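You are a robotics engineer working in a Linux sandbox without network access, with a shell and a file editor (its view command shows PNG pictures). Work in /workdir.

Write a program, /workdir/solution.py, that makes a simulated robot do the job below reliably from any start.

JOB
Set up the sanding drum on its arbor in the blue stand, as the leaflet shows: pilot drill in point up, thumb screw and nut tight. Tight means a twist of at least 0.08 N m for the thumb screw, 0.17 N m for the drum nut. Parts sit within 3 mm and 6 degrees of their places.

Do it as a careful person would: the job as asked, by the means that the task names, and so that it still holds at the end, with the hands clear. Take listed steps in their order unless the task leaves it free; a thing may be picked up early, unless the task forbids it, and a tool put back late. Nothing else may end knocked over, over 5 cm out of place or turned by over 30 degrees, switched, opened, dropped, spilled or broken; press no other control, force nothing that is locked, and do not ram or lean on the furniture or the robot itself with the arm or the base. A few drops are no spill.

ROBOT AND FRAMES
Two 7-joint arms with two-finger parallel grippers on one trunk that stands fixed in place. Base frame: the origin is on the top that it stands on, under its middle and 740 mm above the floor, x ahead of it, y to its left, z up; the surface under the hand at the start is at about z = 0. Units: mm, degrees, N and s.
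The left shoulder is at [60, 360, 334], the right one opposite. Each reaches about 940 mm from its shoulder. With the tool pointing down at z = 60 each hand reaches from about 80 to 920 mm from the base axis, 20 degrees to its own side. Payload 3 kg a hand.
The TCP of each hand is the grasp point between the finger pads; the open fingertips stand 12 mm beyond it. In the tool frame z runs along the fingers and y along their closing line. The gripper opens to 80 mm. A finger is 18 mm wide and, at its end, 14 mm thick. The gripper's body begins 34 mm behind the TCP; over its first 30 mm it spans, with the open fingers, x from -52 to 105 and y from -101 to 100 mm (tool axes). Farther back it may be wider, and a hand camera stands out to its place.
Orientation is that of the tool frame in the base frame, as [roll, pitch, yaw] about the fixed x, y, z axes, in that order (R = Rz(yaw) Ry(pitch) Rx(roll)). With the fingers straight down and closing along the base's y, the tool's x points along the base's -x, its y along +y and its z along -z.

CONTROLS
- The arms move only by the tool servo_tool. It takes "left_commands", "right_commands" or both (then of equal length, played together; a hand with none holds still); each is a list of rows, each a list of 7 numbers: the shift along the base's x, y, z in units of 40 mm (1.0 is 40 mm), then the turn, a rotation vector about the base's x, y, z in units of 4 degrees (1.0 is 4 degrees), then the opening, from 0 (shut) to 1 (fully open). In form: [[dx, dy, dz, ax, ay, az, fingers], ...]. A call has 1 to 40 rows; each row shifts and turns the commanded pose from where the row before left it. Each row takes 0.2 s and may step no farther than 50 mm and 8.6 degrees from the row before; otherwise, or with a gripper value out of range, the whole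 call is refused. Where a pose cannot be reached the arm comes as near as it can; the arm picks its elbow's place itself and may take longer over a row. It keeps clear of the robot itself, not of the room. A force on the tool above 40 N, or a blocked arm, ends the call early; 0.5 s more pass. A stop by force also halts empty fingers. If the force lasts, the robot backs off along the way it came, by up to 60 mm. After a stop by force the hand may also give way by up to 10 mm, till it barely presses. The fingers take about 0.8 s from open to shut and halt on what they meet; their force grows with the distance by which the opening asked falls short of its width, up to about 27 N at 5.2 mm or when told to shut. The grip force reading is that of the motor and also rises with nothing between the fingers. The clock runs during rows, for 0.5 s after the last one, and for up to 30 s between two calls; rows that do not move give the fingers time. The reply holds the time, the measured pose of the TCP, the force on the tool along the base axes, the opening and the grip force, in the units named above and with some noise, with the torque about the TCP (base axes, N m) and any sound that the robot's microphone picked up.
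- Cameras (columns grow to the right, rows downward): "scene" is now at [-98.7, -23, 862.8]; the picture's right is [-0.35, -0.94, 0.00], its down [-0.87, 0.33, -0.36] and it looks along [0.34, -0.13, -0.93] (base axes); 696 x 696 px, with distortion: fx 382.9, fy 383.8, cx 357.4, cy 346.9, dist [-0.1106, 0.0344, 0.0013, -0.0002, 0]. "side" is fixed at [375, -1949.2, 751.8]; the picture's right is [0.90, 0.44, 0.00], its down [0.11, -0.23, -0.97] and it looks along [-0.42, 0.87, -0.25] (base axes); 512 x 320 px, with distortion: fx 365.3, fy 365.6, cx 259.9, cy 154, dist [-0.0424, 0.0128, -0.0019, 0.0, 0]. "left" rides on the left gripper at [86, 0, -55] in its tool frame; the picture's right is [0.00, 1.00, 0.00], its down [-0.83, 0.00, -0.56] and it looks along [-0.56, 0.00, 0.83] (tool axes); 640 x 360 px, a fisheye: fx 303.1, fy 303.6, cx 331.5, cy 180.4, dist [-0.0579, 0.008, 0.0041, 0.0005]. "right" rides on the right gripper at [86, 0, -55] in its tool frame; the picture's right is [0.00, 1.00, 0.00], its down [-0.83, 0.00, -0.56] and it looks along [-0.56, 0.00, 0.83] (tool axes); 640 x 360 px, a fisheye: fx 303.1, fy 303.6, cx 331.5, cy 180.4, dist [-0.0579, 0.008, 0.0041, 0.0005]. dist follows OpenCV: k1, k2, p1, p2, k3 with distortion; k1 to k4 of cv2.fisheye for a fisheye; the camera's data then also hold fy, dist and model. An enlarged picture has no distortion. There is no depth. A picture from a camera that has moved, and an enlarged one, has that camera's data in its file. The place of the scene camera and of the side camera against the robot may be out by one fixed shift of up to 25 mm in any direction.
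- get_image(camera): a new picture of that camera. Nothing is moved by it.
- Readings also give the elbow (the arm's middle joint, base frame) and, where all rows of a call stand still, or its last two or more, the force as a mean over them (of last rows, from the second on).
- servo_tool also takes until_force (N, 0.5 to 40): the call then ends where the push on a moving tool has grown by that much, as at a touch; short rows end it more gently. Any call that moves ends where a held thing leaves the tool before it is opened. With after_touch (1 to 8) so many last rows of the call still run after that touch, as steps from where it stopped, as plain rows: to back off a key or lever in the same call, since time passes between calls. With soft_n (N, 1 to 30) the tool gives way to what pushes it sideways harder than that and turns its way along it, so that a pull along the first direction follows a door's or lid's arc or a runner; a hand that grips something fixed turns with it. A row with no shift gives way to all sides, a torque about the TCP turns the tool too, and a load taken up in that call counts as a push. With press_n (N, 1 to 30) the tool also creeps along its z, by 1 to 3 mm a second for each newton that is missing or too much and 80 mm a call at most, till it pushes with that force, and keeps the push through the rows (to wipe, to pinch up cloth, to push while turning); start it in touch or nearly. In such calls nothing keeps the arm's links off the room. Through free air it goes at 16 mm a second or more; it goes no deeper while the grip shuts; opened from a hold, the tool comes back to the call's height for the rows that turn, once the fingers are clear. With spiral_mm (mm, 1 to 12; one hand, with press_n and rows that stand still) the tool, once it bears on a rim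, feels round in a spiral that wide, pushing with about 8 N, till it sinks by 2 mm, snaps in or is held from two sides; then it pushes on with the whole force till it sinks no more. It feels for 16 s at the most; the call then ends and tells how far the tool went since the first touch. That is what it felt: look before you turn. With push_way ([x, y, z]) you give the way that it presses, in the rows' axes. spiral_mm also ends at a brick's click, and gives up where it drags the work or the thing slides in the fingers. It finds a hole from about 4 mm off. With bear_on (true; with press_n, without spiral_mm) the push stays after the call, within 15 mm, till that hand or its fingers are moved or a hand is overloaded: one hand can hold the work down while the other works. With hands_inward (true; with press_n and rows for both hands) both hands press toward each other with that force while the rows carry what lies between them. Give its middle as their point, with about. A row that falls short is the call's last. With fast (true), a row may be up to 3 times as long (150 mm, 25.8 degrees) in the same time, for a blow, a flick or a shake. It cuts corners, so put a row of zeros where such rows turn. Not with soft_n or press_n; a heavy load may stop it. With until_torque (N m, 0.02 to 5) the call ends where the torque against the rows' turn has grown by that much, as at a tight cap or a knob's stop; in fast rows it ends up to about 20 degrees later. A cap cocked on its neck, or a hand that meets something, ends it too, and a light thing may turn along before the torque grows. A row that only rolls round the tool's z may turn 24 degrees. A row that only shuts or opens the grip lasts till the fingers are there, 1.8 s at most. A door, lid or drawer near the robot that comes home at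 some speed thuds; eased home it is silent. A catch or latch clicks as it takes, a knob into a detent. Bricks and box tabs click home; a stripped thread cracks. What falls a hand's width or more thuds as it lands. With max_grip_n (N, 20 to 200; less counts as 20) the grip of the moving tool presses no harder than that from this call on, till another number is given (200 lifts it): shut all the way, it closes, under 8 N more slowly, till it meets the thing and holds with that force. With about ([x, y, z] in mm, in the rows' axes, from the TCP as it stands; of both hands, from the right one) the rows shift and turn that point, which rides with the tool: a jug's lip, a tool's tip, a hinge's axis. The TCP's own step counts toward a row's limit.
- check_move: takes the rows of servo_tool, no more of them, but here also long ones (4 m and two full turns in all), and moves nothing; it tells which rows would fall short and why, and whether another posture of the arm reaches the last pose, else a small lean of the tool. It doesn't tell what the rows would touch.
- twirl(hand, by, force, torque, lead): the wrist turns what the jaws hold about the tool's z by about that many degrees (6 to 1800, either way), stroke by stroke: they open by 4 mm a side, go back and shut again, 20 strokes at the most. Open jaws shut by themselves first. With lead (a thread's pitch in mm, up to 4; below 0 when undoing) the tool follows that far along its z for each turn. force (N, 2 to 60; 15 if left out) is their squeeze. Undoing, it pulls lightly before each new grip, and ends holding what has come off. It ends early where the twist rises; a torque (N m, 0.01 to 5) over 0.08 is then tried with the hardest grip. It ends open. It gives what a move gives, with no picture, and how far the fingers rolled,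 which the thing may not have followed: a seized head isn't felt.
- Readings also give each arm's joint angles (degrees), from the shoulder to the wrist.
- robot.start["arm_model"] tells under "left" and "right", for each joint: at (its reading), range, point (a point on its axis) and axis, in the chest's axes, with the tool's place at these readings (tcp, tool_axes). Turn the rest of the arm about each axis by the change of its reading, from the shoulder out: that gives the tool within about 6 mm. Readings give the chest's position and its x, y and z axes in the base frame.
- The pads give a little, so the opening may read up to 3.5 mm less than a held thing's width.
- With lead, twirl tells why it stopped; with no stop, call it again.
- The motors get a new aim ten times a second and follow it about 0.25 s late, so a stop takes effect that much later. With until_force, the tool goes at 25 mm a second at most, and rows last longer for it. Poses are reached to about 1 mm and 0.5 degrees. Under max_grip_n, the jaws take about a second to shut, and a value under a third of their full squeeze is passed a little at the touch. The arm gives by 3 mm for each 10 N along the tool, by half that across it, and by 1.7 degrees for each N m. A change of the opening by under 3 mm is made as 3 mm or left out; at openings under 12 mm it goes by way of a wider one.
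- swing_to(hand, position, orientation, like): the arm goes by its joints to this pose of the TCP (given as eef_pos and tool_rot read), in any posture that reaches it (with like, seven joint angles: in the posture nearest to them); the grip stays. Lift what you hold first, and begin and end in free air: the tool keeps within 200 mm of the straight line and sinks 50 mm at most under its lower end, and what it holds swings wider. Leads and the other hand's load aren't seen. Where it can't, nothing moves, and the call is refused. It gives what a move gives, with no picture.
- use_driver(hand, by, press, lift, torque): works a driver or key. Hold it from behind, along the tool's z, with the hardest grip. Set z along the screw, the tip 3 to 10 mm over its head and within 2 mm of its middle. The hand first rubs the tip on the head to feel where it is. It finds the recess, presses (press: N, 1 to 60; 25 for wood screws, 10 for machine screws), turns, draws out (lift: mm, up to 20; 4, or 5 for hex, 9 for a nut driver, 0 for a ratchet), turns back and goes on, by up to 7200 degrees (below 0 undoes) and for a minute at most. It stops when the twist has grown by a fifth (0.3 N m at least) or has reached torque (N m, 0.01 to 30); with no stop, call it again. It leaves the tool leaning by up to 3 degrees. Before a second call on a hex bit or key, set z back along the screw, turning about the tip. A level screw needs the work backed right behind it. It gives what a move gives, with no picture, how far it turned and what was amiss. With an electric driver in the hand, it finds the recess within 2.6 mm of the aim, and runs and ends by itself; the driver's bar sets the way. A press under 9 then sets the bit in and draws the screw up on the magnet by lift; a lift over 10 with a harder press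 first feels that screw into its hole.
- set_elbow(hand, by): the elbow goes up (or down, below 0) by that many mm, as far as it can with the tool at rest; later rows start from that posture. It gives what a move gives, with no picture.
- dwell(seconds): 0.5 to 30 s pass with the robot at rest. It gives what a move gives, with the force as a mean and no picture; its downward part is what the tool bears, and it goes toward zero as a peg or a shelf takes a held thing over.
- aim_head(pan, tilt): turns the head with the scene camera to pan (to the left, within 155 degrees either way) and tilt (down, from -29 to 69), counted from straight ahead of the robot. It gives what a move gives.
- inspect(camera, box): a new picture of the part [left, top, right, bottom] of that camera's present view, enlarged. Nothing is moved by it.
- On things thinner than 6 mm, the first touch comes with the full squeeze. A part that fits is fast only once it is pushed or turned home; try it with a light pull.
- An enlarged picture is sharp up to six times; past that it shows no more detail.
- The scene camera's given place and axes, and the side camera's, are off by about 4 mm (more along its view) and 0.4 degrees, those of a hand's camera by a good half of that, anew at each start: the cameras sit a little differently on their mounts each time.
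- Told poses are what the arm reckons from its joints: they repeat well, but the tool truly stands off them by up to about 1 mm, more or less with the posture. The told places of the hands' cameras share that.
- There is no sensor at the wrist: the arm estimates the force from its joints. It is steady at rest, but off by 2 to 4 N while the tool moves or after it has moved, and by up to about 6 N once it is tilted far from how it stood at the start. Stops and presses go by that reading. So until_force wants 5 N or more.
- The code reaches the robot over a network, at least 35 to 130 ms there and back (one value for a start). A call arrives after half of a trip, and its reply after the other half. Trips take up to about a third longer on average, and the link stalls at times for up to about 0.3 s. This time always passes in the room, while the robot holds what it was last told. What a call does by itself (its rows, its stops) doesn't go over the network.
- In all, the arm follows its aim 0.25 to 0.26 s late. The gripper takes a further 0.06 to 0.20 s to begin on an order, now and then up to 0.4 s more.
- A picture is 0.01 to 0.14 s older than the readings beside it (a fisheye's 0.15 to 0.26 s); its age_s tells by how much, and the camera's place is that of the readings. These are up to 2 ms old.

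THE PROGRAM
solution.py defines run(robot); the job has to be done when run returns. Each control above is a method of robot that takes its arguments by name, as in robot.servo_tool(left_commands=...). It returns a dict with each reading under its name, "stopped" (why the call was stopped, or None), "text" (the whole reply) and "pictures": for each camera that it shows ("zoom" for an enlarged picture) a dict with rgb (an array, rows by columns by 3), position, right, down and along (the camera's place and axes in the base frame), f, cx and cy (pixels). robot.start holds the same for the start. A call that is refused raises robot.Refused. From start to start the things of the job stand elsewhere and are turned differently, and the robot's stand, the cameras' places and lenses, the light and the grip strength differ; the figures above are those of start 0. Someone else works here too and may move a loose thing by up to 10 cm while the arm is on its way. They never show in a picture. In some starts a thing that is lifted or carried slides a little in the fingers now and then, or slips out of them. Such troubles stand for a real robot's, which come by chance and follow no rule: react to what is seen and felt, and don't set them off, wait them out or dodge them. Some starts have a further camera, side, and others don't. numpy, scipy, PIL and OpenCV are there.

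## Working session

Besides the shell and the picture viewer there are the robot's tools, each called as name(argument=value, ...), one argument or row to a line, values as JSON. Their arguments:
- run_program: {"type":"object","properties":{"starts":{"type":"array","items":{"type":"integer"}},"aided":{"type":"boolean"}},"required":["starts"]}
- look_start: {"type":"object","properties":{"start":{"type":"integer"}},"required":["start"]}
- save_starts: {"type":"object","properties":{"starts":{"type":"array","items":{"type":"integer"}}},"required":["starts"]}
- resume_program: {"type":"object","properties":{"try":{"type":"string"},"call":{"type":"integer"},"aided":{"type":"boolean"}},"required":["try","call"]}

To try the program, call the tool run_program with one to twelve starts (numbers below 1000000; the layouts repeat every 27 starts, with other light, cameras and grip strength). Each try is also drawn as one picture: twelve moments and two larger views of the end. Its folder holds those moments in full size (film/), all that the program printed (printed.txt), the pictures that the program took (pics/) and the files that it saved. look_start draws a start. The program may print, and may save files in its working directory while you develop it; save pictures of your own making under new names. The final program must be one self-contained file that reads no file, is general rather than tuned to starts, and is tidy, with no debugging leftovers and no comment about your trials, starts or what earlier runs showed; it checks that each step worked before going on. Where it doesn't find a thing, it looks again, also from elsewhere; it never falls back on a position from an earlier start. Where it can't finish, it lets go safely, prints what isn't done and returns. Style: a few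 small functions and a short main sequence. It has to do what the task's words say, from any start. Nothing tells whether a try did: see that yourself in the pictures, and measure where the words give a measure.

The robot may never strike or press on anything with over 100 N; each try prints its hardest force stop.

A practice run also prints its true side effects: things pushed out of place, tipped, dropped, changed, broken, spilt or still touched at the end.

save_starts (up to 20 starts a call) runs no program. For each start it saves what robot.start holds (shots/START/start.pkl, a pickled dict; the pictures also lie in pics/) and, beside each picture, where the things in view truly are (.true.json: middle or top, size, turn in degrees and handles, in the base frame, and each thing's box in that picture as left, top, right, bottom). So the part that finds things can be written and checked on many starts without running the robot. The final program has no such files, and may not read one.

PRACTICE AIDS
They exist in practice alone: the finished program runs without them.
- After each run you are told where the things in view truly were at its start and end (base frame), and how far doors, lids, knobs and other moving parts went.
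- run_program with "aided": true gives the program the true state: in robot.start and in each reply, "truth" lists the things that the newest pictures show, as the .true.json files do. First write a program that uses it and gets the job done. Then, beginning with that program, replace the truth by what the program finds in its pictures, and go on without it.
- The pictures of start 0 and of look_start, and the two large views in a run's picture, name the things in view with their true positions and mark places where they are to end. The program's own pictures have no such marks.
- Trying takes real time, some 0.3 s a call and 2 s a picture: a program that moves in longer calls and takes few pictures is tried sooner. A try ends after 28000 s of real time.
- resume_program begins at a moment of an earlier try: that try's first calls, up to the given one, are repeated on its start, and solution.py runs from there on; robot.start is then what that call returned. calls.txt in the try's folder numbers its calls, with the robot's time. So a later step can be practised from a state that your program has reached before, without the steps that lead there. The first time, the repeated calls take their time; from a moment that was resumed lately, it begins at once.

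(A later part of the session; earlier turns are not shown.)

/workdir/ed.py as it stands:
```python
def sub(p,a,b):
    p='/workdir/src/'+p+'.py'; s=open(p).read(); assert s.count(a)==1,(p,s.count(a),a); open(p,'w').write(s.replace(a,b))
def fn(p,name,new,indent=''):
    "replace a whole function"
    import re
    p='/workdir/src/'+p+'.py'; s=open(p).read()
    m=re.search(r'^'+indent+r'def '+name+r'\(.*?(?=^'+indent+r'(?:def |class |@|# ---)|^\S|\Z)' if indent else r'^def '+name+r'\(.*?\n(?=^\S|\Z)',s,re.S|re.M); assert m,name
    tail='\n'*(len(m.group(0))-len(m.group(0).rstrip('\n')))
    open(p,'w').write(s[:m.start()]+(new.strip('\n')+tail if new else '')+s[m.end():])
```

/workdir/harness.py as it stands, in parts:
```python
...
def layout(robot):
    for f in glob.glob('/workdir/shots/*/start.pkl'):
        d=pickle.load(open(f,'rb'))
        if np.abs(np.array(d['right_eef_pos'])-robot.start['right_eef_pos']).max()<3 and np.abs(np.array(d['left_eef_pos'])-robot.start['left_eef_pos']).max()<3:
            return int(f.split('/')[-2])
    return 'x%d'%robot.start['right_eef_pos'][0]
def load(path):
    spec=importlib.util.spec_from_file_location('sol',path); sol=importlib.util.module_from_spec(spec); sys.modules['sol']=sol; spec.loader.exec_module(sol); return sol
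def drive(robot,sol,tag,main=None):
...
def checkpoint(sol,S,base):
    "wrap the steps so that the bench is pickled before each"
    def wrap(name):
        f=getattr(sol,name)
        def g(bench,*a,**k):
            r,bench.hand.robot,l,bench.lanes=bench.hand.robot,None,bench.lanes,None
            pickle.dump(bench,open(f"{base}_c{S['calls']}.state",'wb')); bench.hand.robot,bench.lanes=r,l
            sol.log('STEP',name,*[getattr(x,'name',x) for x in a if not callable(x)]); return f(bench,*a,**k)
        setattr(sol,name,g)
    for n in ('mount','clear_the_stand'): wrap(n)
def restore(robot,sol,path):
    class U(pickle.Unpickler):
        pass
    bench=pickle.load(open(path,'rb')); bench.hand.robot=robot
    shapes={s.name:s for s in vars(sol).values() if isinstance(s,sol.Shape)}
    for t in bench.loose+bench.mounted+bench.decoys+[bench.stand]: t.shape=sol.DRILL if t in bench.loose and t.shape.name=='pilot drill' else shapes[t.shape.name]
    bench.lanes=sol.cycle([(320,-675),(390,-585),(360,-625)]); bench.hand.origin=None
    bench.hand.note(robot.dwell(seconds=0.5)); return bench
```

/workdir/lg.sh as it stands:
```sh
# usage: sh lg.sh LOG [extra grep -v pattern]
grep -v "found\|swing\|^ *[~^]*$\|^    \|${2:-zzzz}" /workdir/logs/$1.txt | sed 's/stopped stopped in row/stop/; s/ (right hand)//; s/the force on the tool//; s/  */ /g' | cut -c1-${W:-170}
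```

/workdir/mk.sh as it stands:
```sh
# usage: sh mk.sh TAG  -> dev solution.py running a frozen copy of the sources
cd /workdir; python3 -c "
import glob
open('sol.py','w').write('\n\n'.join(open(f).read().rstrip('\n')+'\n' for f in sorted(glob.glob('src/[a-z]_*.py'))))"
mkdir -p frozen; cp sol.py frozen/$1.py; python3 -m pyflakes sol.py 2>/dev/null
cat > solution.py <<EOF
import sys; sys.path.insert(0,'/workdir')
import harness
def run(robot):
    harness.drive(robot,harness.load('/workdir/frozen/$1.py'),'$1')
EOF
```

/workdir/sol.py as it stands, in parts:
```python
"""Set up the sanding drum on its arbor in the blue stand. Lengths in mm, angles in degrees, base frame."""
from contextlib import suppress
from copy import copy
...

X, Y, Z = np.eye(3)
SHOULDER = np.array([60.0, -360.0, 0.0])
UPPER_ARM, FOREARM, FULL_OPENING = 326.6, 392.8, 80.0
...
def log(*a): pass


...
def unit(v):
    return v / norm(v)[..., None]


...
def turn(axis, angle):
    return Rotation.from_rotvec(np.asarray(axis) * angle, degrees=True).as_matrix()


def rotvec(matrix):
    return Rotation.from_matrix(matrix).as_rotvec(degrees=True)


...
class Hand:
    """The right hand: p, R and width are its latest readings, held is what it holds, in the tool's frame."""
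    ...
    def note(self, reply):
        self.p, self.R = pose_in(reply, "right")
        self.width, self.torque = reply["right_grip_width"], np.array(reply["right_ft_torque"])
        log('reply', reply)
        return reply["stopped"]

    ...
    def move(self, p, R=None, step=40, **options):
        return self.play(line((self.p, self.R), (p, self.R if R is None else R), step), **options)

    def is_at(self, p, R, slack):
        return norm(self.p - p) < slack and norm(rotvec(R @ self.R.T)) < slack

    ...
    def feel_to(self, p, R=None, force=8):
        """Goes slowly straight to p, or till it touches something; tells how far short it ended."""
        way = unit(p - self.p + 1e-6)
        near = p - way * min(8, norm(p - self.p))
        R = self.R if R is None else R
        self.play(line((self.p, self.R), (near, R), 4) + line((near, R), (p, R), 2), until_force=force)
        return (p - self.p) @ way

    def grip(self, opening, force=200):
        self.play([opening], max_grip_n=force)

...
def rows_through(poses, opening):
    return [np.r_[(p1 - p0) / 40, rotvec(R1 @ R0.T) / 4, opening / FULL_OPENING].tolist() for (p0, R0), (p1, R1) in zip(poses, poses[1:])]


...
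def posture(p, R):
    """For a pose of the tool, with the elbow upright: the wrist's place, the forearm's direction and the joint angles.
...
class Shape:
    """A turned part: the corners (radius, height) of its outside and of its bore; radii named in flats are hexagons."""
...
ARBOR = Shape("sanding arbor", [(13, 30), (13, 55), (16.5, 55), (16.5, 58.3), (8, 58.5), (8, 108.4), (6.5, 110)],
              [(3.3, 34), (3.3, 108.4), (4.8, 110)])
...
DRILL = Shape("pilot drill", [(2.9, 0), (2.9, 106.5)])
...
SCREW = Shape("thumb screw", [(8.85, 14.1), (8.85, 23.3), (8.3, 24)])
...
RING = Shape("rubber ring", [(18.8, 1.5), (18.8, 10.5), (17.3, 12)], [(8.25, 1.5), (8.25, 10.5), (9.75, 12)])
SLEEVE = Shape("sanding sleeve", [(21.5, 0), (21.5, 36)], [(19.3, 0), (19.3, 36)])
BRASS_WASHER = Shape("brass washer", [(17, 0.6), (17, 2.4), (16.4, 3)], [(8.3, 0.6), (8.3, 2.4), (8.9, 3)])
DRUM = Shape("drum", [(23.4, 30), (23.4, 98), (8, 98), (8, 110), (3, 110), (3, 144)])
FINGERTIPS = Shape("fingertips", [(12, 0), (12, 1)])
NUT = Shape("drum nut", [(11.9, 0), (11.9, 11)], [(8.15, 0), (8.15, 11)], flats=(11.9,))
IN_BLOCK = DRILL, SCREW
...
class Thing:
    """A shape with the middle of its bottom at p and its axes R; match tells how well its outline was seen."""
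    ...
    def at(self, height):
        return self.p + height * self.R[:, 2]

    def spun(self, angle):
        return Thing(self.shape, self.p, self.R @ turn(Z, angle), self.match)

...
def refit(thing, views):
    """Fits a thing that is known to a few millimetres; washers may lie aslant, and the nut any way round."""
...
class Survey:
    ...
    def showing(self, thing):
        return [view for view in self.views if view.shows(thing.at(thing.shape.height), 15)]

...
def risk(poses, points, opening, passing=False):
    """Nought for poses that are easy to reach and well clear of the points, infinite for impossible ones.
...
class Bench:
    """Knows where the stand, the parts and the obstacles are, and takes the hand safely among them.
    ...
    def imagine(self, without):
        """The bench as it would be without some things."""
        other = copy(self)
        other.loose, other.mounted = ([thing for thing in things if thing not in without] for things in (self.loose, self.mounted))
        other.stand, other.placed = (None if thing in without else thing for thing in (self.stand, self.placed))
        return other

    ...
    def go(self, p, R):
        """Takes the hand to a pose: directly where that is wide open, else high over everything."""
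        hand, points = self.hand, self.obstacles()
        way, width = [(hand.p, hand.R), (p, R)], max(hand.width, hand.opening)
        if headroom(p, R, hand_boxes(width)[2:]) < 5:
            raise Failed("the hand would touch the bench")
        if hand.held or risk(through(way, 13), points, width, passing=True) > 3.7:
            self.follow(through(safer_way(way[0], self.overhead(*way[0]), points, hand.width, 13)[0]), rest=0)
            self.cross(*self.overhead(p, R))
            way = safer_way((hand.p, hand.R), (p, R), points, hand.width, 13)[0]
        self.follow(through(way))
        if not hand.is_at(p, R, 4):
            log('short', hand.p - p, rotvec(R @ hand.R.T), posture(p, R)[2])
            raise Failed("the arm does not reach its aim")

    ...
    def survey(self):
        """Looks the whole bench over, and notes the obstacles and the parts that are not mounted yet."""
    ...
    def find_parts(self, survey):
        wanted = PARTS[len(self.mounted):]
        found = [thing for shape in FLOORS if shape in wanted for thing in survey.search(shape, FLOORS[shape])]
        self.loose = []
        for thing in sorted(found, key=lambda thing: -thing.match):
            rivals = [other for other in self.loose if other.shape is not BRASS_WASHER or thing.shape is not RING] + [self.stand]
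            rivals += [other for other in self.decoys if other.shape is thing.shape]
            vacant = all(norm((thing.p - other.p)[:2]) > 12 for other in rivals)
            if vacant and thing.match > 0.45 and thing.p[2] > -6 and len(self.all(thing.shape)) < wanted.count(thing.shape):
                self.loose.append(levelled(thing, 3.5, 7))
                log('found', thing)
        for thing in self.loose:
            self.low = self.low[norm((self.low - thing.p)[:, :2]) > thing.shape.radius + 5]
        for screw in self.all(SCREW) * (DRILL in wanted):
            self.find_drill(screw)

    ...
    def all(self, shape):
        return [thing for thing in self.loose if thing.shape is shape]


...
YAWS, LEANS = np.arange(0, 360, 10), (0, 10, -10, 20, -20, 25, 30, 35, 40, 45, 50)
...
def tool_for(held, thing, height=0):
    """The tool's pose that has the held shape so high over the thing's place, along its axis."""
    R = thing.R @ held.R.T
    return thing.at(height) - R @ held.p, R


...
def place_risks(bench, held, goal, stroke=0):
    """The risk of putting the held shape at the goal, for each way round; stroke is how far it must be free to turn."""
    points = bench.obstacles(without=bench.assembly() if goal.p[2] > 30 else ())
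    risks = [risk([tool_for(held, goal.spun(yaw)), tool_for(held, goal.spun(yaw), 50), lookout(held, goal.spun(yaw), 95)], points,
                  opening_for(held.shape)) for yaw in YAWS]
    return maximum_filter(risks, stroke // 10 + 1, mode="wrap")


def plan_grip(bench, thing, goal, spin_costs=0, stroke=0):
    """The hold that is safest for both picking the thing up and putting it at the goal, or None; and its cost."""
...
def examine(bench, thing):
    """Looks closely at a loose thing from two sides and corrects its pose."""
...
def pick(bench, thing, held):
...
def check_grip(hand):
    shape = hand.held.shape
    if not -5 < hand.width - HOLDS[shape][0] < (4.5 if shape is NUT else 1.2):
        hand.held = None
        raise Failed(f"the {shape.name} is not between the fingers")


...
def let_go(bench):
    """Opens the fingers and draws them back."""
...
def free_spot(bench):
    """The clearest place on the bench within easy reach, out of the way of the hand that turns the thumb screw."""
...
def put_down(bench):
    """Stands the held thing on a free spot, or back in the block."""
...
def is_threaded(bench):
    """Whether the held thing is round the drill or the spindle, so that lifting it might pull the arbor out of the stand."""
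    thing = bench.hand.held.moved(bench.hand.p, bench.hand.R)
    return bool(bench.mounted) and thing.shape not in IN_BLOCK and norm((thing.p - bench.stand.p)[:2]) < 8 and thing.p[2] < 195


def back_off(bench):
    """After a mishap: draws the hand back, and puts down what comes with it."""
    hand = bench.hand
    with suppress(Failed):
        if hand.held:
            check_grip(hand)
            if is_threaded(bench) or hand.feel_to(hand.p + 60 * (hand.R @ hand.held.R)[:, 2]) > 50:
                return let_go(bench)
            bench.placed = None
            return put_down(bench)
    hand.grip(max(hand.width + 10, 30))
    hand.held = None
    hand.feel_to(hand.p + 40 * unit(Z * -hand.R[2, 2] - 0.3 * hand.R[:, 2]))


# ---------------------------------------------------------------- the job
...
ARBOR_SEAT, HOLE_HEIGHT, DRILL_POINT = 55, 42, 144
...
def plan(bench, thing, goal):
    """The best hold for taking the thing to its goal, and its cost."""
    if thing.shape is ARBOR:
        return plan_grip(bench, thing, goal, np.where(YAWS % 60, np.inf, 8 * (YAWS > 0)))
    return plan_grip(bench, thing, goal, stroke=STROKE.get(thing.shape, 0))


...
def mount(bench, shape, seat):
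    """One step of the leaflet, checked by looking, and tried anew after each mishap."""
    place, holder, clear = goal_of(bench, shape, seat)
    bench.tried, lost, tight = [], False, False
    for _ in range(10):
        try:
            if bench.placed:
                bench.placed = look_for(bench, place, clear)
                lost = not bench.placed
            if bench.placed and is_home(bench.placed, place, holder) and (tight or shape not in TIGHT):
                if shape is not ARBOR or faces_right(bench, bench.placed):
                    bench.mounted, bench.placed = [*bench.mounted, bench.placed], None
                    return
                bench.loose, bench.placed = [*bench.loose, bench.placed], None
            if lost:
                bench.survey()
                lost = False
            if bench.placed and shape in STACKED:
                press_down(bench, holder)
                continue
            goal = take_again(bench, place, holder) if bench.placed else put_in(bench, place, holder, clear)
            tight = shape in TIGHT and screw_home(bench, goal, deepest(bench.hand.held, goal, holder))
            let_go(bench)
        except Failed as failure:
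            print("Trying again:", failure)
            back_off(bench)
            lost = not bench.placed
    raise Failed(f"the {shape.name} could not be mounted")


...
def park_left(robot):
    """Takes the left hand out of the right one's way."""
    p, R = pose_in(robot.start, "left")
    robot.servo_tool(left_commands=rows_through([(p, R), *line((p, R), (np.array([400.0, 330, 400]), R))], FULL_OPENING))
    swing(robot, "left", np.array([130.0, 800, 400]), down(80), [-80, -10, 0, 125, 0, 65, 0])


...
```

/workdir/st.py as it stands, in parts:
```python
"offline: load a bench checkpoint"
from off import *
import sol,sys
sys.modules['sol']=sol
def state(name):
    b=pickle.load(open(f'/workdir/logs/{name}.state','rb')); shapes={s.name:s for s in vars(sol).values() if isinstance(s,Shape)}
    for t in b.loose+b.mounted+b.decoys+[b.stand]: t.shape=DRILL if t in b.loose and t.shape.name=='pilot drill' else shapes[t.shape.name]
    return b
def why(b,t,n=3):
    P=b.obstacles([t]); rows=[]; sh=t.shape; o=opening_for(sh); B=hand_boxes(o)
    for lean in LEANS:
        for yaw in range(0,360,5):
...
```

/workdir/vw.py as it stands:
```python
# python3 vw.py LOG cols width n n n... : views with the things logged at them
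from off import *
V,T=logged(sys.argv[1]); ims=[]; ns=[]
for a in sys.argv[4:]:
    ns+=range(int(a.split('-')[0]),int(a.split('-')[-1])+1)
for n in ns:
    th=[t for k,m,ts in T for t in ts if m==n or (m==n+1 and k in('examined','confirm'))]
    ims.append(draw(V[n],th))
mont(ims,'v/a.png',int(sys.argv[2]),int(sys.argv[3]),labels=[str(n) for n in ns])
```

run_program(
  starts=[3,4,6,7,10,13],
  aided=true,
)

```text
start 3: the program ran to its end; ended at 1136 s after 578 calls; force stops 0; side effects: none; picture: runs/041_start3/film.png
truly, at the start (base frame, mm): sanding arbor middle [303.0, -436.0, 55.0], turned 99.0 degrees; pilot drill middle [305.0, -140.0, 59.0], turned 90.0 degrees; wide washer middle [545.0, -146.0, 2.0], turned 60.0 degrees; rubber ring middle [422.0, -465.0, 6.0], turned -88.0 degrees; rubber ring middle [214.0, -298.0, 6.0], turned -104.0 degrees; rubber ring middle [95.0, -528.0, 6.0], turned -144.0 degrees; sanding sleeve middle [455.0, -605.0, 18.0], turned -102.0 degrees; brass washer middle [398.0, -41.0, 2.0], turned 73.0 degrees; thumb screw middle [305.0, -190.0, 34.0], turned 90.0 degrees; drum nut middle [295.0, -546.0, 6.0], turned 2.0 degrees; leaflet middle [624.0, -456.0, 133.0], turned -95.0 degrees; spur plate middle [442.0, 90.0, 14.0], turned -90.0 degrees; inner plate middle [355.0, 90.0, 14.0], turned -90.0 degrees; lock collar middle [465.0, 217.0, 6.0], turned 90.0 degrees; inner plate middle [280.0, 90.0, 14.0], turned -90.0 degrees
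truly, at the end (base frame, mm): sanding arbor middle [355.0, -335.0, 110.0], turned -92.0 degrees; pilot drill middle [355.0, -335.0, 144.0], turned 124.0 degrees; wide washer middle [356.0, -335.0, 115.0], turned 93.0 degrees; rubber ring middle [355.0, -335.0, 135.0], turned 7.0 degrees; rubber ring middle [355.0, -335.0, 147.0], turned -98.0 degrees; rubber ring middle [355.0, -335.0, 123.0], turned -104.0 degrees; sanding sleeve middle [355.0, -335.0, 135.0], turned -67.0 degrees; brass washer middle [355.0, -335.0, 154.0], turned -83.0 degrees; thumb screw middle [355.0, -351.0, 97.0], turned 178.0 degrees; drum nut middle [355.0, -335.0, 161.0], turned 1.0 degrees; leaflet middle [624.0, -456.0, 133.0], turned -95.0 degrees
Trying again: the rubber ring has moved
/workdir/frozen/c3.py:625: UserWarning: Gimbal lock detected. Setting third angle to zero since it is not possible to uniquely determine all angles.
  self.cross(*self.overhead(p, R))
/workdir/frozen/c3.py:855: RuntimeWarning: divide by zero encountered in scalar divide
  log('last look', seen, seen.match / thing.match, seen.p - thing.p)
The sanding drum is set up.
/workdir/logs/c3_3

start 4: the program ran to its end; ended at 1384 s after 752 calls; force stops 1, the hardest at 40 N; side effects: none; picture: runs/041_start4/film.png
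truly, at the start (base frame, mm): sanding arbor middle [158.0, 140.0, 55.0], turned 63.0 degrees; pilot drill middle [255.0, 110.0, 59.0], turned 90.0 degrees; wide washer middle [324.0, 99.0, 2.0], turned 89.0 degrees; rubber ring middle [370.0, -307.0, 6.0], turned 147.0 degrees; rubber ring middle [115.0, -177.0, 6.0], turned 72.0 degrees; rubber ring middle [226.0, -194.0, 6.0], turned -153.0 degrees; sanding sleeve middle [376.0, -212.0, 18.0], turned -102.0 degrees; brass washer middle [301.0, -41.0, 13.0], turned -76.0 degrees; thumb screw middle [255.0, 60.0, 34.0], turned 90.0 degrees; drum nut middle [385.0, -79.0, 6.0], turned 100.0 degrees; leaflet middle [531.0, -102.0, 133.0], turned -89.0 degrees
truly, at the end (base frame, mm): sanding arbor middle [305.0, -85.0, 110.0], turned -92.0 degrees; wide washer middle [305.0, -84.0, 116.0], turned -111.0 degrees; rubber ring middle [305.0, -85.0, 123.0], turned 146.0 degrees; rubber ring middle [305.0, -84.0, 147.0], turned 72.0 degrees; rubber ring middle [305.0, -85.0, 135.0], turned -153.0 degrees; sanding sleeve middle [305.0, -84.0, 135.0], turned -103.0 degrees; brass washer middle [301.0, -41.0, 13.0], turned -76.0 degrees; thumb screw middle [304.0, -100.0, 97.0], turned -2.0 degrees; drum nut middle [157.0, 40.0, 6.0], turned -169.0 degrees; pin link middle [215.0, 810.0, 29.0], turned -90.0 degrees; leaflet middle [531.0, -102.0, 133.0], turned -89.0 degrees; bush link middle [305.0, 810.0, 17.0], turned -90.0 degrees
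Trying again: the brass washer cannot be gripped
Trying again: the brass washer is not where it was seen
Trying again: the brass washer cannot be gripped
Trying again: no brass washer was found
Trying again: the brass washer cannot be gripped
Trying again: the brass washer is not where it was seen
Trying again: the brass washer cannot be gripped
Trying again: the brass washer cannot be gripped
Trying again: the brass washer cannot be gripped
Trying again: no brass washer was found
Stopped: the brass washer could not be mounted. Not done: brass washer, drum nut
/workdir/logs/c3_4

start 6: the program ran to its end; ended at 1153 s after 581 calls; force stops 2, the hardest at 40 N; side effects: none; picture: runs/041_start6/film.png
truly, at the start (base frame, mm): sanding arbor middle [324.0, -356.0, 63.0], turned 166.0 degrees; pilot drill middle [305.0, -140.0, 59.0], turned 90.0 degrees; wide washer middle [368.0, -65.0, 2.0], turned 89.0 degrees; rubber ring middle [80.0, -507.0, 6.0], turned 99.0 degrees; rubber ring middle [385.0, -434.0, 6.0], turned 17.0 degrees; rubber ring middle [249.0, -467.0, 6.0], turned 114.0 degrees; sanding sleeve middle [233.0, -287.0, 18.0], turned 82.0 degrees; brass washer middle [462.0, -257.0, 2.0], turned -25.0 degrees; thumb screw middle [305.0, -190.0, 34.0], turned 90.0 degrees; drum nut middle [426.0, -511.0, 6.0], turned -46.0 degrees; leaflet middle [626.0, -338.0, 133.0], turned -92.0 degrees; spur plate middle [442.0, 90.0, 14.0], turned -90.0 degrees; inner plate middle [355.0, 90.0, 14.0], turned -90.0 degrees; lock collar middle [465.0, 217.0, 6.0], turned 90.0 degrees; inner plate middle [280.0, 90.0, 14.0], turned -90.0 degrees
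truly, at the end (base frame, mm): sanding arbor middle [355.0, -335.0, 110.0], turned -90.0 degrees; pilot drill middle [356.0, -335.0, 144.0], turned 136.0 degrees; wide washer middle [355.0, -335.0, 115.0], turned 99.0 degrees; rubber ring middle [355.0, -335.0, 135.0], turned 100.0 degrees; rubber ring middle [355.0, -335.0, 123.0], turned 21.0 degrees; rubber ring middle [355.0, -335.0, 147.0], turned 109.0 degrees; sanding sleeve middle [355.0, -335.0, 135.0], turned 73.0 degrees; brass washer middle [355.0, -335.0, 154.0], turned -33.0 degrees; thumb screw middle [355.0, -351.0, 97.0], turned 180.0 degrees; drum nut middle [355.0, -335.0, 161.0], turned -59.0 degrees; leaflet middle [626.0, -338.0, 133.0], turned -92.0 degrees
/workdir/frozen/c3.py:625: UserWarning: Gimbal lock detected. Setting third angle to zero since it is not possible to uniquely determine all angles.
  self.cross(*self.overhead(p, R))
/workdir/frozen/c3.py:855: RuntimeWarning: divide by zero encountered in scalar divide
  log('last look', seen, seen.match / thing.match, seen.p - thing.p)
The sanding drum is set up.
/workdir/logs/c3_6

start 7: the program ran to its end; ended at 944 s after 481 calls; force stops 0; side effects: none; picture: runs/041_start7/film.png
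truly, at the start (base frame, mm): sanding arbor middle [331.0, -81.0, 55.0], turned 160.0 degrees; pilot drill middle [205.0, 10.0, 59.0], turned 90.0 degrees; wide washer middle [301.0, 96.0, 8.0], turned 82.0 degrees; rubber ring middle [287.0, -266.0, 6.0], turned -37.0 degrees; rubber ring middle [269.0, -359.0, 6.0], turned -89.0 degrees; rubber ring middle [197.0, -346.0, 6.0], turned 131.0 degrees; sanding sleeve middle [389.0, -437.0, 18.0], turned 27.0 degrees; brass washer middle [137.0, 65.0, 2.0], turned 157.0 degrees; thumb screw middle [205.0, -40.0, 34.0], turned 90.0 degrees; drum nut middle [318.0, -361.0, 6.0], turned 174.0 degrees; leaflet middle [540.0, -178.0, 133.0], turned -90.0 degrees; spur plate middle [342.0, 240.0, 14.0], turned -90.0 degrees
truly, at the end (base frame, mm): sanding arbor middle [255.0, -185.0, 110.0], turned -90.0 degrees; pilot drill middle [256.0, -185.0, 144.0], turned -7.0 degrees; wide washer middle [301.0, 96.0, 8.0], turned 82.0 degrees; rubber ring middle [287.0, -266.0, 6.0], turned -37.0 degrees; rubber ring middle [269.0, -359.0, 6.0], turned -89.0 degrees; rubber ring middle [197.0, -346.0, 6.0], turned 131.0 degrees; sanding sleeve middle [389.0, -437.0, 18.0], turned 27.0 degrees; brass washer middle [210.0, 158.0, 2.0], turned -121.0 degrees; thumb screw middle [252.0, -266.0, 7.0], turned -32.0 degrees; drum nut middle [318.0, -361.0, 6.0], turned 174.0 degrees; leaflet middle [540.0, -178.0, 133.0], turned -90.0 degrees; pin link middle [165.0, 710.0, 29.0], turned -90.0 degrees; bush link middle [255.0, 710.0, 17.0], turned -90.0 degrees; chain roller middle [150.0, 571.0, 13.0], turned 90.0 degrees
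Trying again: stopped in row 10 (right hand): the held thing left the tool; the commanded pose is now the measured one
Trying again: stopped in row 3 (right hand): the held thing left the tool; the commanded pose is now the measured one
Trying again: stopped in row 5 (right hand): the held thing left the tool; the commanded pose is now the measured one
Trying again: the arm does not reach its aim
Trying again: the arm does not reach its aim
Trying again: the arm does not reach its aim
Trying again: no thumb screw was found
Trying again: the arm does not reach its aim
Trying again: no thumb screw was found
Trying again: the arm does not reach its aim
Trying again: the arm does not reach its aim
Trying again: the arm does not reach its aim
Trying again: the arm does not reach its aim
Stopped: the thumb screw could not be mounted. Not done: thumb screw, wide washer, rubber ring, rubber ring, rubber ring, sanding sleeve, brass washer, drum nut
/workdir/logs/c3_7

start 10: the program ran to its end; ended at 1204 s after 605 calls; force stops 0; side effects: none; picture: runs/041_start10/film.png
truly, at the start (base frame, mm): sanding arbor middle [118.0, 80.0, 55.0], turned -55.0 degrees; pilot drill middle [205.0, 110.0, 59.0], turned 90.0 degrees; wide washer middle [354.0, 131.0, 12.0], turned 94.0 degrees; rubber ring middle [348.0, -206.0, 6.0], turned -48.0 degrees; rubber ring middle [347.0, -88.0, 6.0], turned -13.0 degrees; rubber ring middle [67.0, -89.0, 6.0], turned 33.0 degrees; sanding sleeve middle [63.0, -178.0, 18.0], turned -176.0 degrees; brass washer middle [329.0, 0.0, 2.0], turned 115.0 degrees; thumb screw middle [205.0, 60.0, 34.0], turned 90.0 degrees; drum nut middle [157.0, -90.0, 6.0], turned 21.0 degrees; leaflet middle [542.0, -16.0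, 133.0], turned -91.0 degrees; spur plate middle [342.0, 340.0, 14.0], turned -90.0 degrees; leaflet middle [539.0, 575.0, 133.0], turned -90.0 degrees
truly, at the end (base frame, mm): sanding arbor middle [255.0, -85.0, 110.0], turned -91.0 degrees; wide washer middle [255.0, -85.0, 115.0], turned -135.0 degrees; rubber ring middle [256.0, -85.0, 123.0], turned -57.0 degrees; rubber ring middle [256.0, -85.0, 135.0], turned -23.0 degrees; rubber ring middle [256.0, -85.0, 147.0], turned 60.0 degrees; sanding sleeve middle [255.0, -85.0, 135.0], turned -176.0 degrees; brass washer middle [256.0, -85.0, 154.0], turned 102.0 degrees; thumb screw middle [255.0, -101.0, 97.0], turned -1.0 degrees; drum nut middle [255.0, -85.0, 161.0], turned -103.0 degrees; chain roller middle [150.0, 671.0, 13.0], turned 90.0 degrees; chain roller middle [150.0, 607.0, 13.0], turned 90.0 degrees
Trying again: the rubber ring has moved
/workdir/frozen/c3.py:625: UserWarning: Gimbal lock detected. Setting third angle to zero since it is not possible to uniquely determine all angles.
  self.cross(*self.overhead(p, R))
/workdir/frozen/c3.py:855: RuntimeWarning: divide by zero encountered in scalar divide
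  log('last look', seen, seen.match / thing.match, seen.p - thing.p)
The sanding drum is set up.
/workdir/logs/c3_10

start 13: the program ran to its end; ended at 1385 s after 711 calls; force stops 1, the hardest at 44 N; side effects: none; picture: runs/041_start13/film.png
truly, at the start (base frame, mm): sanding arbor middle [404.0, -356.0, 55.0], turned -171.0 degrees; pilot drill middle [305.0, -140.0, 59.0], turned 90.0 degrees; wide washer middle [539.0, -104.0, 2.0], turned 55.0 degrees; rubber ring middle [405.0, -545.0, 6.0], turned 34.0 degrees; rubber ring middle [168.0, -626.0, 6.0], turned 126.0 degrees; rubber ring middle [249.0, -266.0, 6.0], turned -16.0 degrees; sanding sleeve middle [313.0, -452.0, 18.0], turned 128.0 degrees; brass washer middle [459.0, -411.0, 2.0], turned 93.0 degrees; thumb screw middle [305.0, -190.0, 34.0], turned 90.0 degrees; drum nut middle [465.0, -355.0, 6.0], turned 76.0 degrees; spur plate middle [442.0, 90.0, 14.0], turned -90.0 degrees; inner plate middle [355.0, 90.0, 14.0], turned -90.0 degrees; leaflet middle [607.0, -434.0, 133.0], turned -87.0 degrees; inner plate middle [280.0, 90.0, 14.0], turned -90.0 degrees; lock collar middle [465.0, 217.0, 6.0], turned 90.0 degrees; lock collar middle [465.0, 275.0, 6.0], turned 90.0 degrees
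truly, at the end (base frame, mm): sanding arbor middle [355.0, -335.0, 110.0], turned -91.0 degrees; pilot drill middle [355.0, -335.0, 144.0], turned 136.0 degrees; wide washer middle [355.0, -335.0, 115.0], turned 71.0 degrees; rubber ring middle [355.0, -334.0, 123.0], turned 45.0 degrees; rubber ring middle [355.0, -334.0, 135.0], turned 126.0 degrees; rubber ring middle [355.0, -335.0, 147.0], turned -178.0 degrees; sanding sleeve middle [355.0, -335.0, 135.0], turned 148.0 degrees; brass washer middle [355.0, -334.0, 154.0], turned 96.0 degrees; thumb screw middle [355.0, -350.0, 97.0], turned 179.0 degrees; drum nut middle [355.0, -335.0, 161.0], turned -54.0 degrees; leaflet middle [607.0, -434.0, 133.0], turned -87.0 degrees
Trying again: the rubber ring has moved
/workdir/frozen/c3.py:625: UserWarning: Gimbal lock detected. Setting third angle to zero since it is not possible to uniquely determine all angles.
  self.cross(*self.overhead(p, R))
/workdir/frozen/c3.py:855: RuntimeWarning: divide by zero encountered in scalar divide
  log('last look', seen, seen.match / thing.match, seen.p - thing.p)
The sanding drum is set up.
/workdir/logs/c3_13
```

```bash
cd /workdir && python3 summ.py c3; grep centred logs/c3_*.txt | cut -c1-150
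```

```text
c3_3 DONE 1136s strokes 30 spirals 1 refused 0
     509s c252 v57 [rubrin] the rubber ring has moved
c3_4 NOT DONE 1384s strokes 29 spirals 1 refused 0
     133s [clr] put down nut
     900s c485 v95 [brawas] the brass washer cannot be gripped
     941s c509 v109 [brawas] the brass washer is not where it was seen
     1002s c541 v125 [brawas] the brass washer cannot be gripped
     1029s c563 v137 [brawas] no brass washer was found
     1103s c599 v155 [brawas] the brass washer cannot be gripped
     1145s c625 v169 [brawas] the brass washer is not where it was seen
     1207s c657 v185 [brawas] the brass washer cannot be gripped
c3_6 DONE 1153s strokes 35 spirals 2 refused 0
c3_7 NOT DONE 944s strokes 0 spirals 1 refused 0
     120s c64 v23 [clr] row 10 : the held thing left the tool; the commanded pose is now the measured one
     226s c113 v43 [sanarb] row 3 : the held thing left the tool; the commanded pose is now the measured one
     310s c159 v63 [sanarb] row 5 : the held thing left the tool; the commanded pose is now the measured one
     536s c278 v100 [thuscr] the arm does not reach its aim
     582s c302 v112 [thuscr] the arm does not reach its aim
     623s c323 v124 [thuscr] the arm does not reach its aim
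     644s c343 v136 [thuscr] no thumb screw was found
     710s c368 v150 [thuscr] the arm does not reach its aim
c3_10 DONE 1204s strokes 25 spirals 2 refused 0
     161s [clr] put down ring
     214s [clr] put down nut
     724s c365 v82 [rubrin] the rubber ring has moved
c3_13 DONE 1385s strokes 42 spirals 1 refused 0
     626s c308 v69 [rubrin] the rubber ring has moved
     1068s [drunut] put down nut
logs/c3_10.txt:1200s c604 v129 centred <screw [254.3 -88.9  97. ] t90.0 m0.54 err[-0.7  0.1  0. ] T(t90 y-1)> [-0.   -0.47 -0.09]
logs/c3_13.txt:1380s c710 v137 centred <screw [ 354.7 -338.8   97. ] t90.0 m0.49 err[-0.5 -0.8  0. ] T(t90 y179)> [ 0.   -0.41  0.52]
logs/c3_3.txt:1131s c577 v120 centred <screw [ 355.3 -337.9   97. ] t90.0 m0.70 err[0.1 1.1 0. ] T(t90 y178)> [0.   0.15 0.32]
logs/c3_6.txt:1148s c580 v108 centred <screw [ 354.  -338.7   97. ] t90.0 m0.51 err[-0.8  0.3  0. ] T(t90 y180)> [ 0.   -0.66  0.58]
```

```bash
cd /workdir && W=200 sh lg.sh c3_7 'plan\|hole \|rod' | sed -n 4,62p | cut -c1-200
```

```text
96s c49 v21 examined <washer [137.2 64.9 0. ] t0.7 m0.77 err[ 0.2 -0.1 -0.5] T(t0 y157)>
102s c52 v22 last look <washer [136.8 64.9 0. ] t0.0 m0.65 err[-0.2 -0.1 -0.5] T(t0 y157)> 0.85 [-0.37 0.01 0. ]
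108s c57 v22 stop 6: changed by as much as [136.8 65.8 12.4] F [0.8 0.2 0.6] M [ 0.05 -0.04 0.1 ]
108s c57 v22 short -0.04 F [0.8 0.2 0.6] M [ 0.05 -0.04 0.1 ]
111s c59 v22 gripped 32.70 [ 0.45 0. 13.5 ]
111s c60 v23 in hand <washer [137.1 65.3 -0. ] t0.0 m0.65 err[ 0.1 0.3 -0.5] T(t0 y157)> change 0.34 [-0.43 -0.24 0.51] 0.27 0.45 0.46 w 32.70 TRUE[ 0.4 0.3 11.5]
120s c64 v23 stop 10: the held thing left the tool; the commanded [215.9 147.5 61.4] F [ 1.6 -0.2 -1.3] M [ 0.12 0.32 -0.03]
120s c64 v23 PRINT Trying again: stopped in row 10: the held thing left the tool; the commanded pose is now the measured one
173s c90 v37 STEP clear_the_stand
173s c90 v37 STEP mount sanding arbor 0
196s c94 v39 examined <arbor [330.8 -80.9 0.2] t0.2 m0.57 err[-0.1 0.2 0.2] T(t0 y160)>
212s c103 v42 last look <arbor [331.1 -80.9 0. ] t0.0 m0.63 err[ 0.1 0.1 -0. ] T(t0 y160)> 1.12 [ 0.13 -0.17 0. ]
220s c108 v42 short 0.71 F [ 0.5 -0.8 0.3] M [0.06 0.2 0.21]
223s c110 v42 gripped 15.20 [-43.6 0. 95.86]
223s c111 v43 in hand <arbor [330.7 -81.1 0. ] t0.0 m0.63 err[-0.3 0.9 0. ] T(t0 y160)> change 0.80 [-0.76 0.1 -0.15] 0.16 0.51 0.51 w 15.20 TRUE[-20.9 -0.4 45.8]
225s c112 v43 place risks 0.00 0 2
226s c113 v43 stop 3: the held thing left the tool; the commanded [331. -82.4 261.3] F [ 1.1 -1.2 -1.7] M [ 0.18 0.18 -0.06]
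226s c113 v43 PRINT Trying again: stopped in row 3: the held thing left the tool; the commanded pose is now the measured one
283s c141 v59 examined <arbor [330.9 -81.8 -0.1] t0.1 m0.60 err[ 0. 0.3 -0.1] T(t0 y170)>
298s c150 v62 last look <arbor [331.2 -82. 0. ] t0.0 m0.62 err[0.2 0. 0. ] T(t0 y170)> 1.03 [ 0.1 -0.38 0. ]
305s c155 v62 short 0.82 F [ 1.4 -0.4 0.1] M [-0.06 0.23 0.23]
308s c157 v62 gripped 15.60 [-43.91 0. 95.93]
308s c158 v63 in hand <arbor [331.4 -81.2 0. ] t0.0 m0.62 err[0.4 0.8 0. ] T(t0 y170)> change 0.93 [-0.27 -0.74 0.17] 0.16 0.47 0.49 w 15.60 TRUE[-20.5 -0.6 46.1]
310s c159 v63 stop 5: the held thing left the tool; the commanded [332.5 -82.8 149. ] F [ 0.6 -0.8 -0.5] M [0.16 0.29 0.09]
310s c159 v63 PRINT Trying again: stopped in row 5: the held thing left the tool; the commanded pose is now the measured one
364s c187 v79 examined <arbor [333.6 -81.3 0.4] t0.1 m0.60 err[-0.3 0.7 0.4] T(t0 y171)>
386s c198 v82 last look <arbor [333.5 -81.2 0. ] t0.0 m0.55 err[-0.5 0.8 0. ] T(t0 y171)> 0.96 [-0.2 0.05 0. ]
394s c203 v82 short -0.06 F [-0.5 -1.3 -0.9] M [ 0.28 0.06 -0.03]
395s c204 v82 gripped 15.20 [34.88 0. 98.3 ]
395s c205 v83 in hand <arbor [333.5 -81.2 0. ] t0.0 m0.55 err[-0.5 0.8 0. ] T(t0 y171)> change 0.40 [-0.77 0.03 0.56] 0.23 0.47 0.44 w 15.20 TRUE[16.8 -0. 46.3]
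398s c206 v83 place risks 2.65 0 1
406s c210 v84 in hand <arbor [ 201.3 -220. 99.1] t0.3 m0.55 err[ 0.2 -0.3 0.1] T(t0 y-91)> change 0.63 [ 0.17 -0.41 0.25] 0.05 0.54 0.54 w 15.20 TRUE[16. -0.3 46.8]
406s c211 v85 holder <stand [ 254.6 -185.4 0. ] t0.0 m0.64> [-0.42 -0.92 0. ]
416s c217 v85 slid 1.90 F [-0.1 -0.2 3.7] M [0.03 0.05 0.35]
424s c223 v87 confirm <arbor [ 254.7 -184.4 54.4] t0.4 m0.53 err[-0.7 0.5 -0.6] T(t0 y-91)> [-0.02 -0.32 -0.64]
427s c225 v88 STEP mount pilot drill 34
434s c229 v90 examined <drill [204.7 10.8 4. ] t0.4 m0.33 err[-0.1 0.4 0. ] T(t0 y90)>
440s c232 v91 last look <drill [204.9 10.8 4. ] t0.4 m0.33 err[0.1 0.5 0. ] T(t0 y90)> 1.01 [ 0.19 0.02 -0. ]
448s c237 v91 short 0.14 F [1. 0.3 2.1] M [ 0.18 0.02 -0.06]
450s c238 v91 gripped 5.30 [-31.2 0. 88.14]
450s c239 v92 in hand <drill [205.1 11.2 4. ] t0.4 m0.33 err[0.3 0.9 0. ] T(t0 y90)> change 6.27 [-7.23 0.29 -0.11] 4.97 0.35 0.49 w 5.30 TRUE[-12.1 0.5 36.5]
452s c240 v92 place risks 0.62 260 11
458s c244 v93 in hand <drill [ 275.7 -166.1 183.8] t0.3 m0.33 err[ 0.8 -0.3 -0.2] T(t1 y-10)> change 0.42 [ 0.11 0.33 -0.06] 0.25 0.45 0.47 w 5.30 TRUE[-11.9 0.3 36.4]
458s c245 v94 holder <spindle [ 255. -184.4 55. ] t0.0 m0.55 err[0. 0.6 0. ] T(t0 y-91)> [ 0.32 -0.01 0. ]
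466s c251 v94 stop 5: changed by as much as [ 254.8 -183.6 257.7] F [0.8 1.2 1.1] M [ 0.08 -0.13 -0.02]
466s c251 v94 slid 76.71 F [0.8 1.2 1.1] M [ 0.08 -0.13 -0.02]
490s c252 v94 twisted None 1.35
501s c258 v96 confirm <drill [ 255.5 -185.1 89. ] t0.4 m0.30 err[-0.4 0.3 0. ] T(t0 y-7)> [ 0.79 -0.63 0. ]
501s c258 v96 STEP mount thumb screw 42
510s c264 v98 examined <screw [205. -39.8 22. ] t0.6 m0.75 err[-0.1 0.3 0. ] T(t0 y90)>
516s c267 v99 last look <screw [205. -39.6 22. ] t0.6 m0.55 err[-0.1 0.4 -0. ] T(t0 y90)> 0.74 [-0.04 0.13 -0. ]
524s c272 v99 short 0.60 F [ 0.8 -0.6 0.8] M [ 0.19 -0.01 0.03]
525s c273 v99 gripped 17.10 [ 0.07 0. 26.8 ]
525s c274 v100 in hand <screw [205.1 -39.7 22. ] t0.6 m0.55 err[-0. 0.4 -1. ] T(t3 y90)> change 0.84 [ 0.04 0.64 -0.28] 0.38 0.38 0.38 w 17.10 TRUE[ 0.4 -0. 13.8]
527s c275 v100 place risks 6.47 250 3
536s c278 v100 short [4.62 2.61 7.62] [-0.13 -0.2 0.32] [-23.31 27.60 0 164.18 111.51 85.74 -0.19] F [ 1.7 -0.8 0.1] M [-0.45 0.1 0.22] [-9.90 26.30 -10.50 164.30 71.80 91.50 -1.10]
536s c278 v100 PRINT Trying again: the arm does not reach its aim
582s c302 v112 short [ 3. -5.22 10. ] [ 0.79 -0.14 -0.3 ] [71.98 31.51 0 104.58 0.00 43.91 -8.02] F [ 0.1 -0.6 0.3] M [ 0.2 -0.08 -0.04] [-92.80 -31.40 162.90 104.60 12.00 46.50 -16.30]
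582s c302 v112 PRINT Trying again: the arm does not reach its aim
```

```bash
cd /workdir && grep "found" logs/c3_4.txt | head -10 | grep washer | cut -c1-140; grep -n "plan" logs/c3_4.txt | head -14 | cut -c1-80 | tr '\n' ';'; echo; W=170 sh lg.sh c3_4 xxx | awk '/STEP mount brass/{f=1} f' | head -12; python3 vw.py c3_4 2 500 94-95
```

```text
46s c39 v17 found <washer [324.3  98.9   0.4] t0.6 m0.95 err[ 0.3 -0.1 -0.1] T(t0 y89)>
46s c39 v17 found <washer [301.  -40.7  12. ] t13.7 m0.49 err[0.2 0.6 0.5] T(t11 y-76)>
15:78s c43 v19 plan wide washer 1.73 0.00;16:78s c43 v19 plan sanding sleeve 0.71 0.00;17:78s c43 v19 plan drum nut inf None;18:78s c43 v19 plan drum nut 14.70 0.00;20:98s c49 v21 plan drum nut 14.45 0.00;29:133s c71 v24 plan rubber ring 2.95 10.00;30:133s c71 v24 plan rubber ring 15.95 45.00;31:133s c71 v24 plan rubber ring 11.83 20.00;32:133s c71 v24 plan rubber ring 9.87 35.00;33:133s c71 v24 plan brass washer 14.38 35.00;34:133s c71 v24 plan brass washer 15.17 20.00;39:166s c81 v28 plan sanding arbor 0.04 0.00;52:224s c117 v37 plan pilot drill 0.00 0.00;64:277s c151 v45 plan thumb screw 9.06 10.00;
874s c473 v91 STEP mount brass washer 97.50
883s c479 v93 examined <washer [300.8 -40.1 11. ] t10.5 m0.92 err[ 0. 1. -0.6] T(t11 y-76)>
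883s c479 v93 plan brass washer inf None
883s c479 v93 plan brass washer inf None
900s c485 v95 examined <washer [300.7 -40.1 9.8] t9.9 m0.91 err[-0.1 0.9 -1.7] T(t11 y-76)>
900s c485 v95 plan brass washer inf None
900s c485 v95 PRINT Trying again: the brass washer cannot be gripped
941s c509 v109 examined <washer [413. 305.2 3.5] t61.6 m0.19 err[112. 347.5 -8.8] T(t11 y-76)>
941s c509 v109 PRINT Trying again: the brass washer is not where it was seen
985s c535 v123 examined <washer [300.6 -40.2 10.5] t9.8 m0.92 err[-0.1 0.8 -1. ] T(t11 y-76)>
985s c535 v123 plan brass washer inf None
985s c535 v123 plan brass washer inf None
```

View /workdir/v/a.png

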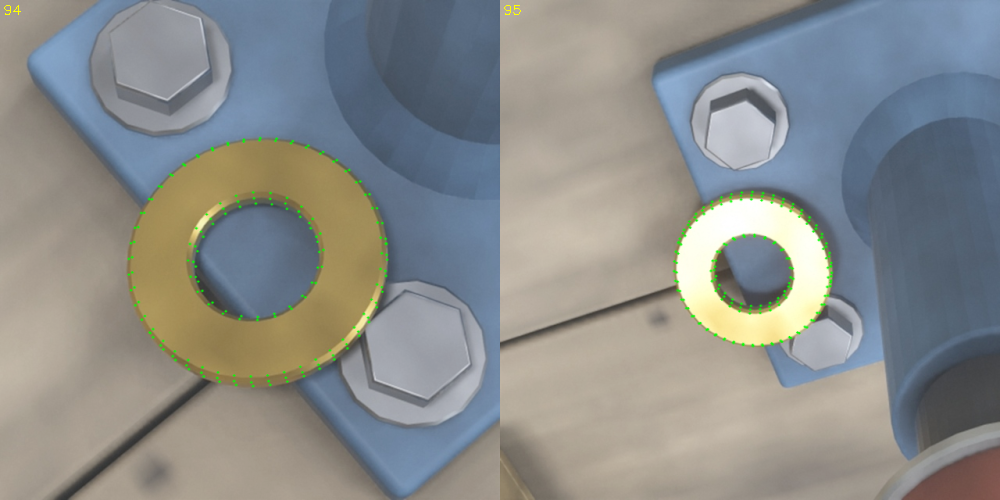

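```bash
cd /workdir && python3 - <<'EOF'
from ed import *
sub('a_base','from contextlib import suppress','import warnings\nfrom contextlib import suppress')
sub('a_base','''X, Y, Z = np.eye(3)
''','''warnings.filterwarnings("ignore", "Gimbal lock")

X, Y, Z = np.eye(3)
''')
sub('a_base','''self.width, self.torque = reply["right_grip_width"], np.array(reply["right_ft_torque"])''','''self.width, self.torque, self.joints = reply["right_grip_width"], np.array(reply["right_ft_torque"]), reply["right_joint angles"]''')
sub('d_bench','''        if hand.held or risk(''','''        if hand.held or abs(hand.joints[2]) > 100 or risk(''')
sub('d_bench','''        if not hand.is_at(p, R, 4):
            log('short', hand.p - p, rotvec(R @ hand.R.T), posture(p, R)[2])
''','''        log('short', hand.p - p, rotvec(R @ hand.R.T), posture(p, R)[2]) if not hand.is_at(p, R, 4) else 0
        if not hand.is_at(p, R, 15):
''')
sub('d_bench','''        self.loose = []
        for thing''','''        found += [refit(thing, survey.showing(thing)) for thing in self.loose if thing.shape is not DRILL]
        self.loose = []
        for thing''')
sub('e_handling','seen.match / thing.match,','seen.match / (thing.match + 1e-3),')
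sub('b_shapes','[(23.4, 30), (23.4, 98), (8, 98), (8, 110), (3, 110), (3, 144)]','[(30, 30), (30, 104), (15, 104), (15, 116), (10, 116), (10, 150)]')
sub('b_shapes','Shape("drum", ','Shape("drum, with room to spare", ')
fn('e_handling','back_off','''def back_off(bench):
    """After a mishap: draws the hand back, and puts down what comes with it."""
    hand = bench.hand
    for _ in range(3):
        with suppress(Failed):
            if hand.held:
                check_grip(hand)
                if is_threaded(bench) or bench.placed and hand.feel_to(hand.p + 60 * (hand.R @ hand.held.R)[:, 2]) > 55:
                    return let_go(bench)
                bench.placed = None
                return put_down(bench)
    hand.grip(max(hand.width + 10, 30))
    hand.held = None
    hand.feel_to(hand.p + 40 * unit(Z * -hand.R[2, 2] - 0.3 * hand.R[:, 2]))
''')
sub('f_steps','for _ in range(10):','for _ in range(14):')
EOF
python3 - <<'EOF'
import sys; sys.argv=['x.py']
from st import *
import glob
b=state(glob.glob('/workdir/logs/c3_4_c4*.state')[0].split('/')[-1][:-6])
for thing in [t for t in b.loose if t.shape not in (ARBOR,*IN_BLOCK)]:
    later = b.imagine(without=[other for other in b.loose if other is not thing]); later.mounted = [Thing(DRUM, b.stand.at(ARBOR_SEAT))]
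    print(thing.shape.name,thing.p,round(plan(later, thing, Thing(thing.shape, b.stand.at(160)))[1],1),round(plan_grip(b, thing, Thing(thing.shape, free_spot(b)))[1],1))
EOF
cat shots/0/pics/000_scene.true.json | head -c 700; ls logs/c3_7*state
```

```text
brass washer [301.01 -40.73  12.04] inf 12.3
drum nut [156.  40.   0.] 0.1 0.1
{"time_s": 0.0, "things": [{"name": "sanding arbor", "centre": [303.0, -89.0, 55.0], "size": [33.0, 33.0, 110.0], "yaw": -177.0, "tilt": 0, "foot_top_z": [0.0, 110.0], "box": [316, 302, 330, 327]}, {"name": "pilot drill", "centre": [305.0, 60.0, 59.0], "size": [6.0, 6.0, 110.0], "yaw": 90.0, "tilt": 0, "foot_top_z": [4.0, 114.0], "box": [256, 324, 266, 339]}, {"name": "wide washer", "centre": [394.0, 79.0, 2.0], "size": [47.0, 47.0, 3.0], "yaw": 88.0, "tilt": 0, "foot_top_z": [0.0, 3.0], "box": [242, 307, 260, 324]}, {"name": "rubber ring", "centre": [296.0, -218.0, 6.0], "size": [38.0, 38.0, 12.0], "yaw": 103.0, "tilt": 0, "foot_top_z": [0.0, 12.0], "box": [366, 303, 382, 318]}, {"name": "rlogs/c3_7_c225.state
logs/c3_7_c258.state
logs/c3_7_c45.state
logs/c3_7_c90.state
```

```bash
cd /workdir && cat > dev.sh <<'EOF'
# usage: sh dev.sh TAG FILE : run FILE's statements in sol's namespace (robot, L, save())
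sh /workdir/mk.sh $1; cp $2 /workdir/frozen/$1_dev.py
cat > /workdir/solution.py <<EOT
import sys; sys.path.insert(0,'/workdir')
import harness, numpy as np
def run(robot):
    sol=harness.load('/workdir/frozen/$1.py')
    def main(r):
        g=vars(sol); g.update(robot=r, L=harness.layout(robot), harness=harness, sol=sol)
        exec(open('/workdir/frozen/$1_dev.py').read(),g)
    harness.drive(robot,sol,'$1',main)
EOT
EOF
python3 - <<'EOF'
s=open('/workdir/harness.py').read()
s=s.replace("    for n in ('mount','clear_the_stand'): wrap(n)","    sol.save=lambda bench:None\n    for n in ('mount','clear_the_stand','save'): wrap(n)")
s=s.replace("bench.hand.origin=None\n","bench.hand.origin=None; bench.__dict__.setdefault('hole_seen',False)\n")
open('/workdir/harness.py','w').write(s)
EOF
cat > /tmp/drop.py <<'EOF'
rng=np.random.default_rng(L if isinstance(L,int) else 0)
park_left(robot); bench=Bench(Hand(robot)); hand=bench.hand
hand.move(np.array([400,hand.p[1],380])); bench.survey(); save(bench)
for shape in (NUT,RING,SLEEVE,ARBOR,DRILL,SCREW):
    try:
        thing=bench.all(shape)[0]; examine(bench,thing); spot=free_spot(bench)
        held,_=plan_grip(bench,thing,Thing(shape,spot)); pick(bench,thing,held)
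        goal=Thing(shape,spot); goal=goal.spun(YAWS[place_risks(bench,hand.held,goal).argmin()])
        p,R=tool_for(hand.held,goal,rng.uniform(90,230)); v=turn(Z,rng.uniform(0,360))@X*rng.uniform(10,30)
        bench.go(p-2*v,R)
        rows=rows_through([(hand.p+k*v,R) for k in range(6)],50)
        hand.note(robot.servo_tool(right_commands=rows)); hand.opening=50; hand.held=None
        r=robot.dwell(seconds=2); hand.note(r); log('dropped',shape.name,spot,p[2],r['text'][-80:].replace('\n',' '))
        bench.low=np.r_[bench.low,[spot]]; bench.loose.append(Thing(RING,spot))
    except Failed as e:
        log('PRINT',shape.name,e); back_off(bench)
bench.loose=[]
bench.survey(); save(bench); log('SURVEYED'); bench.survey(); save(bench)
EOF
sh dev.sh d2 /tmp/drop.py
```

```text
(no output)
```

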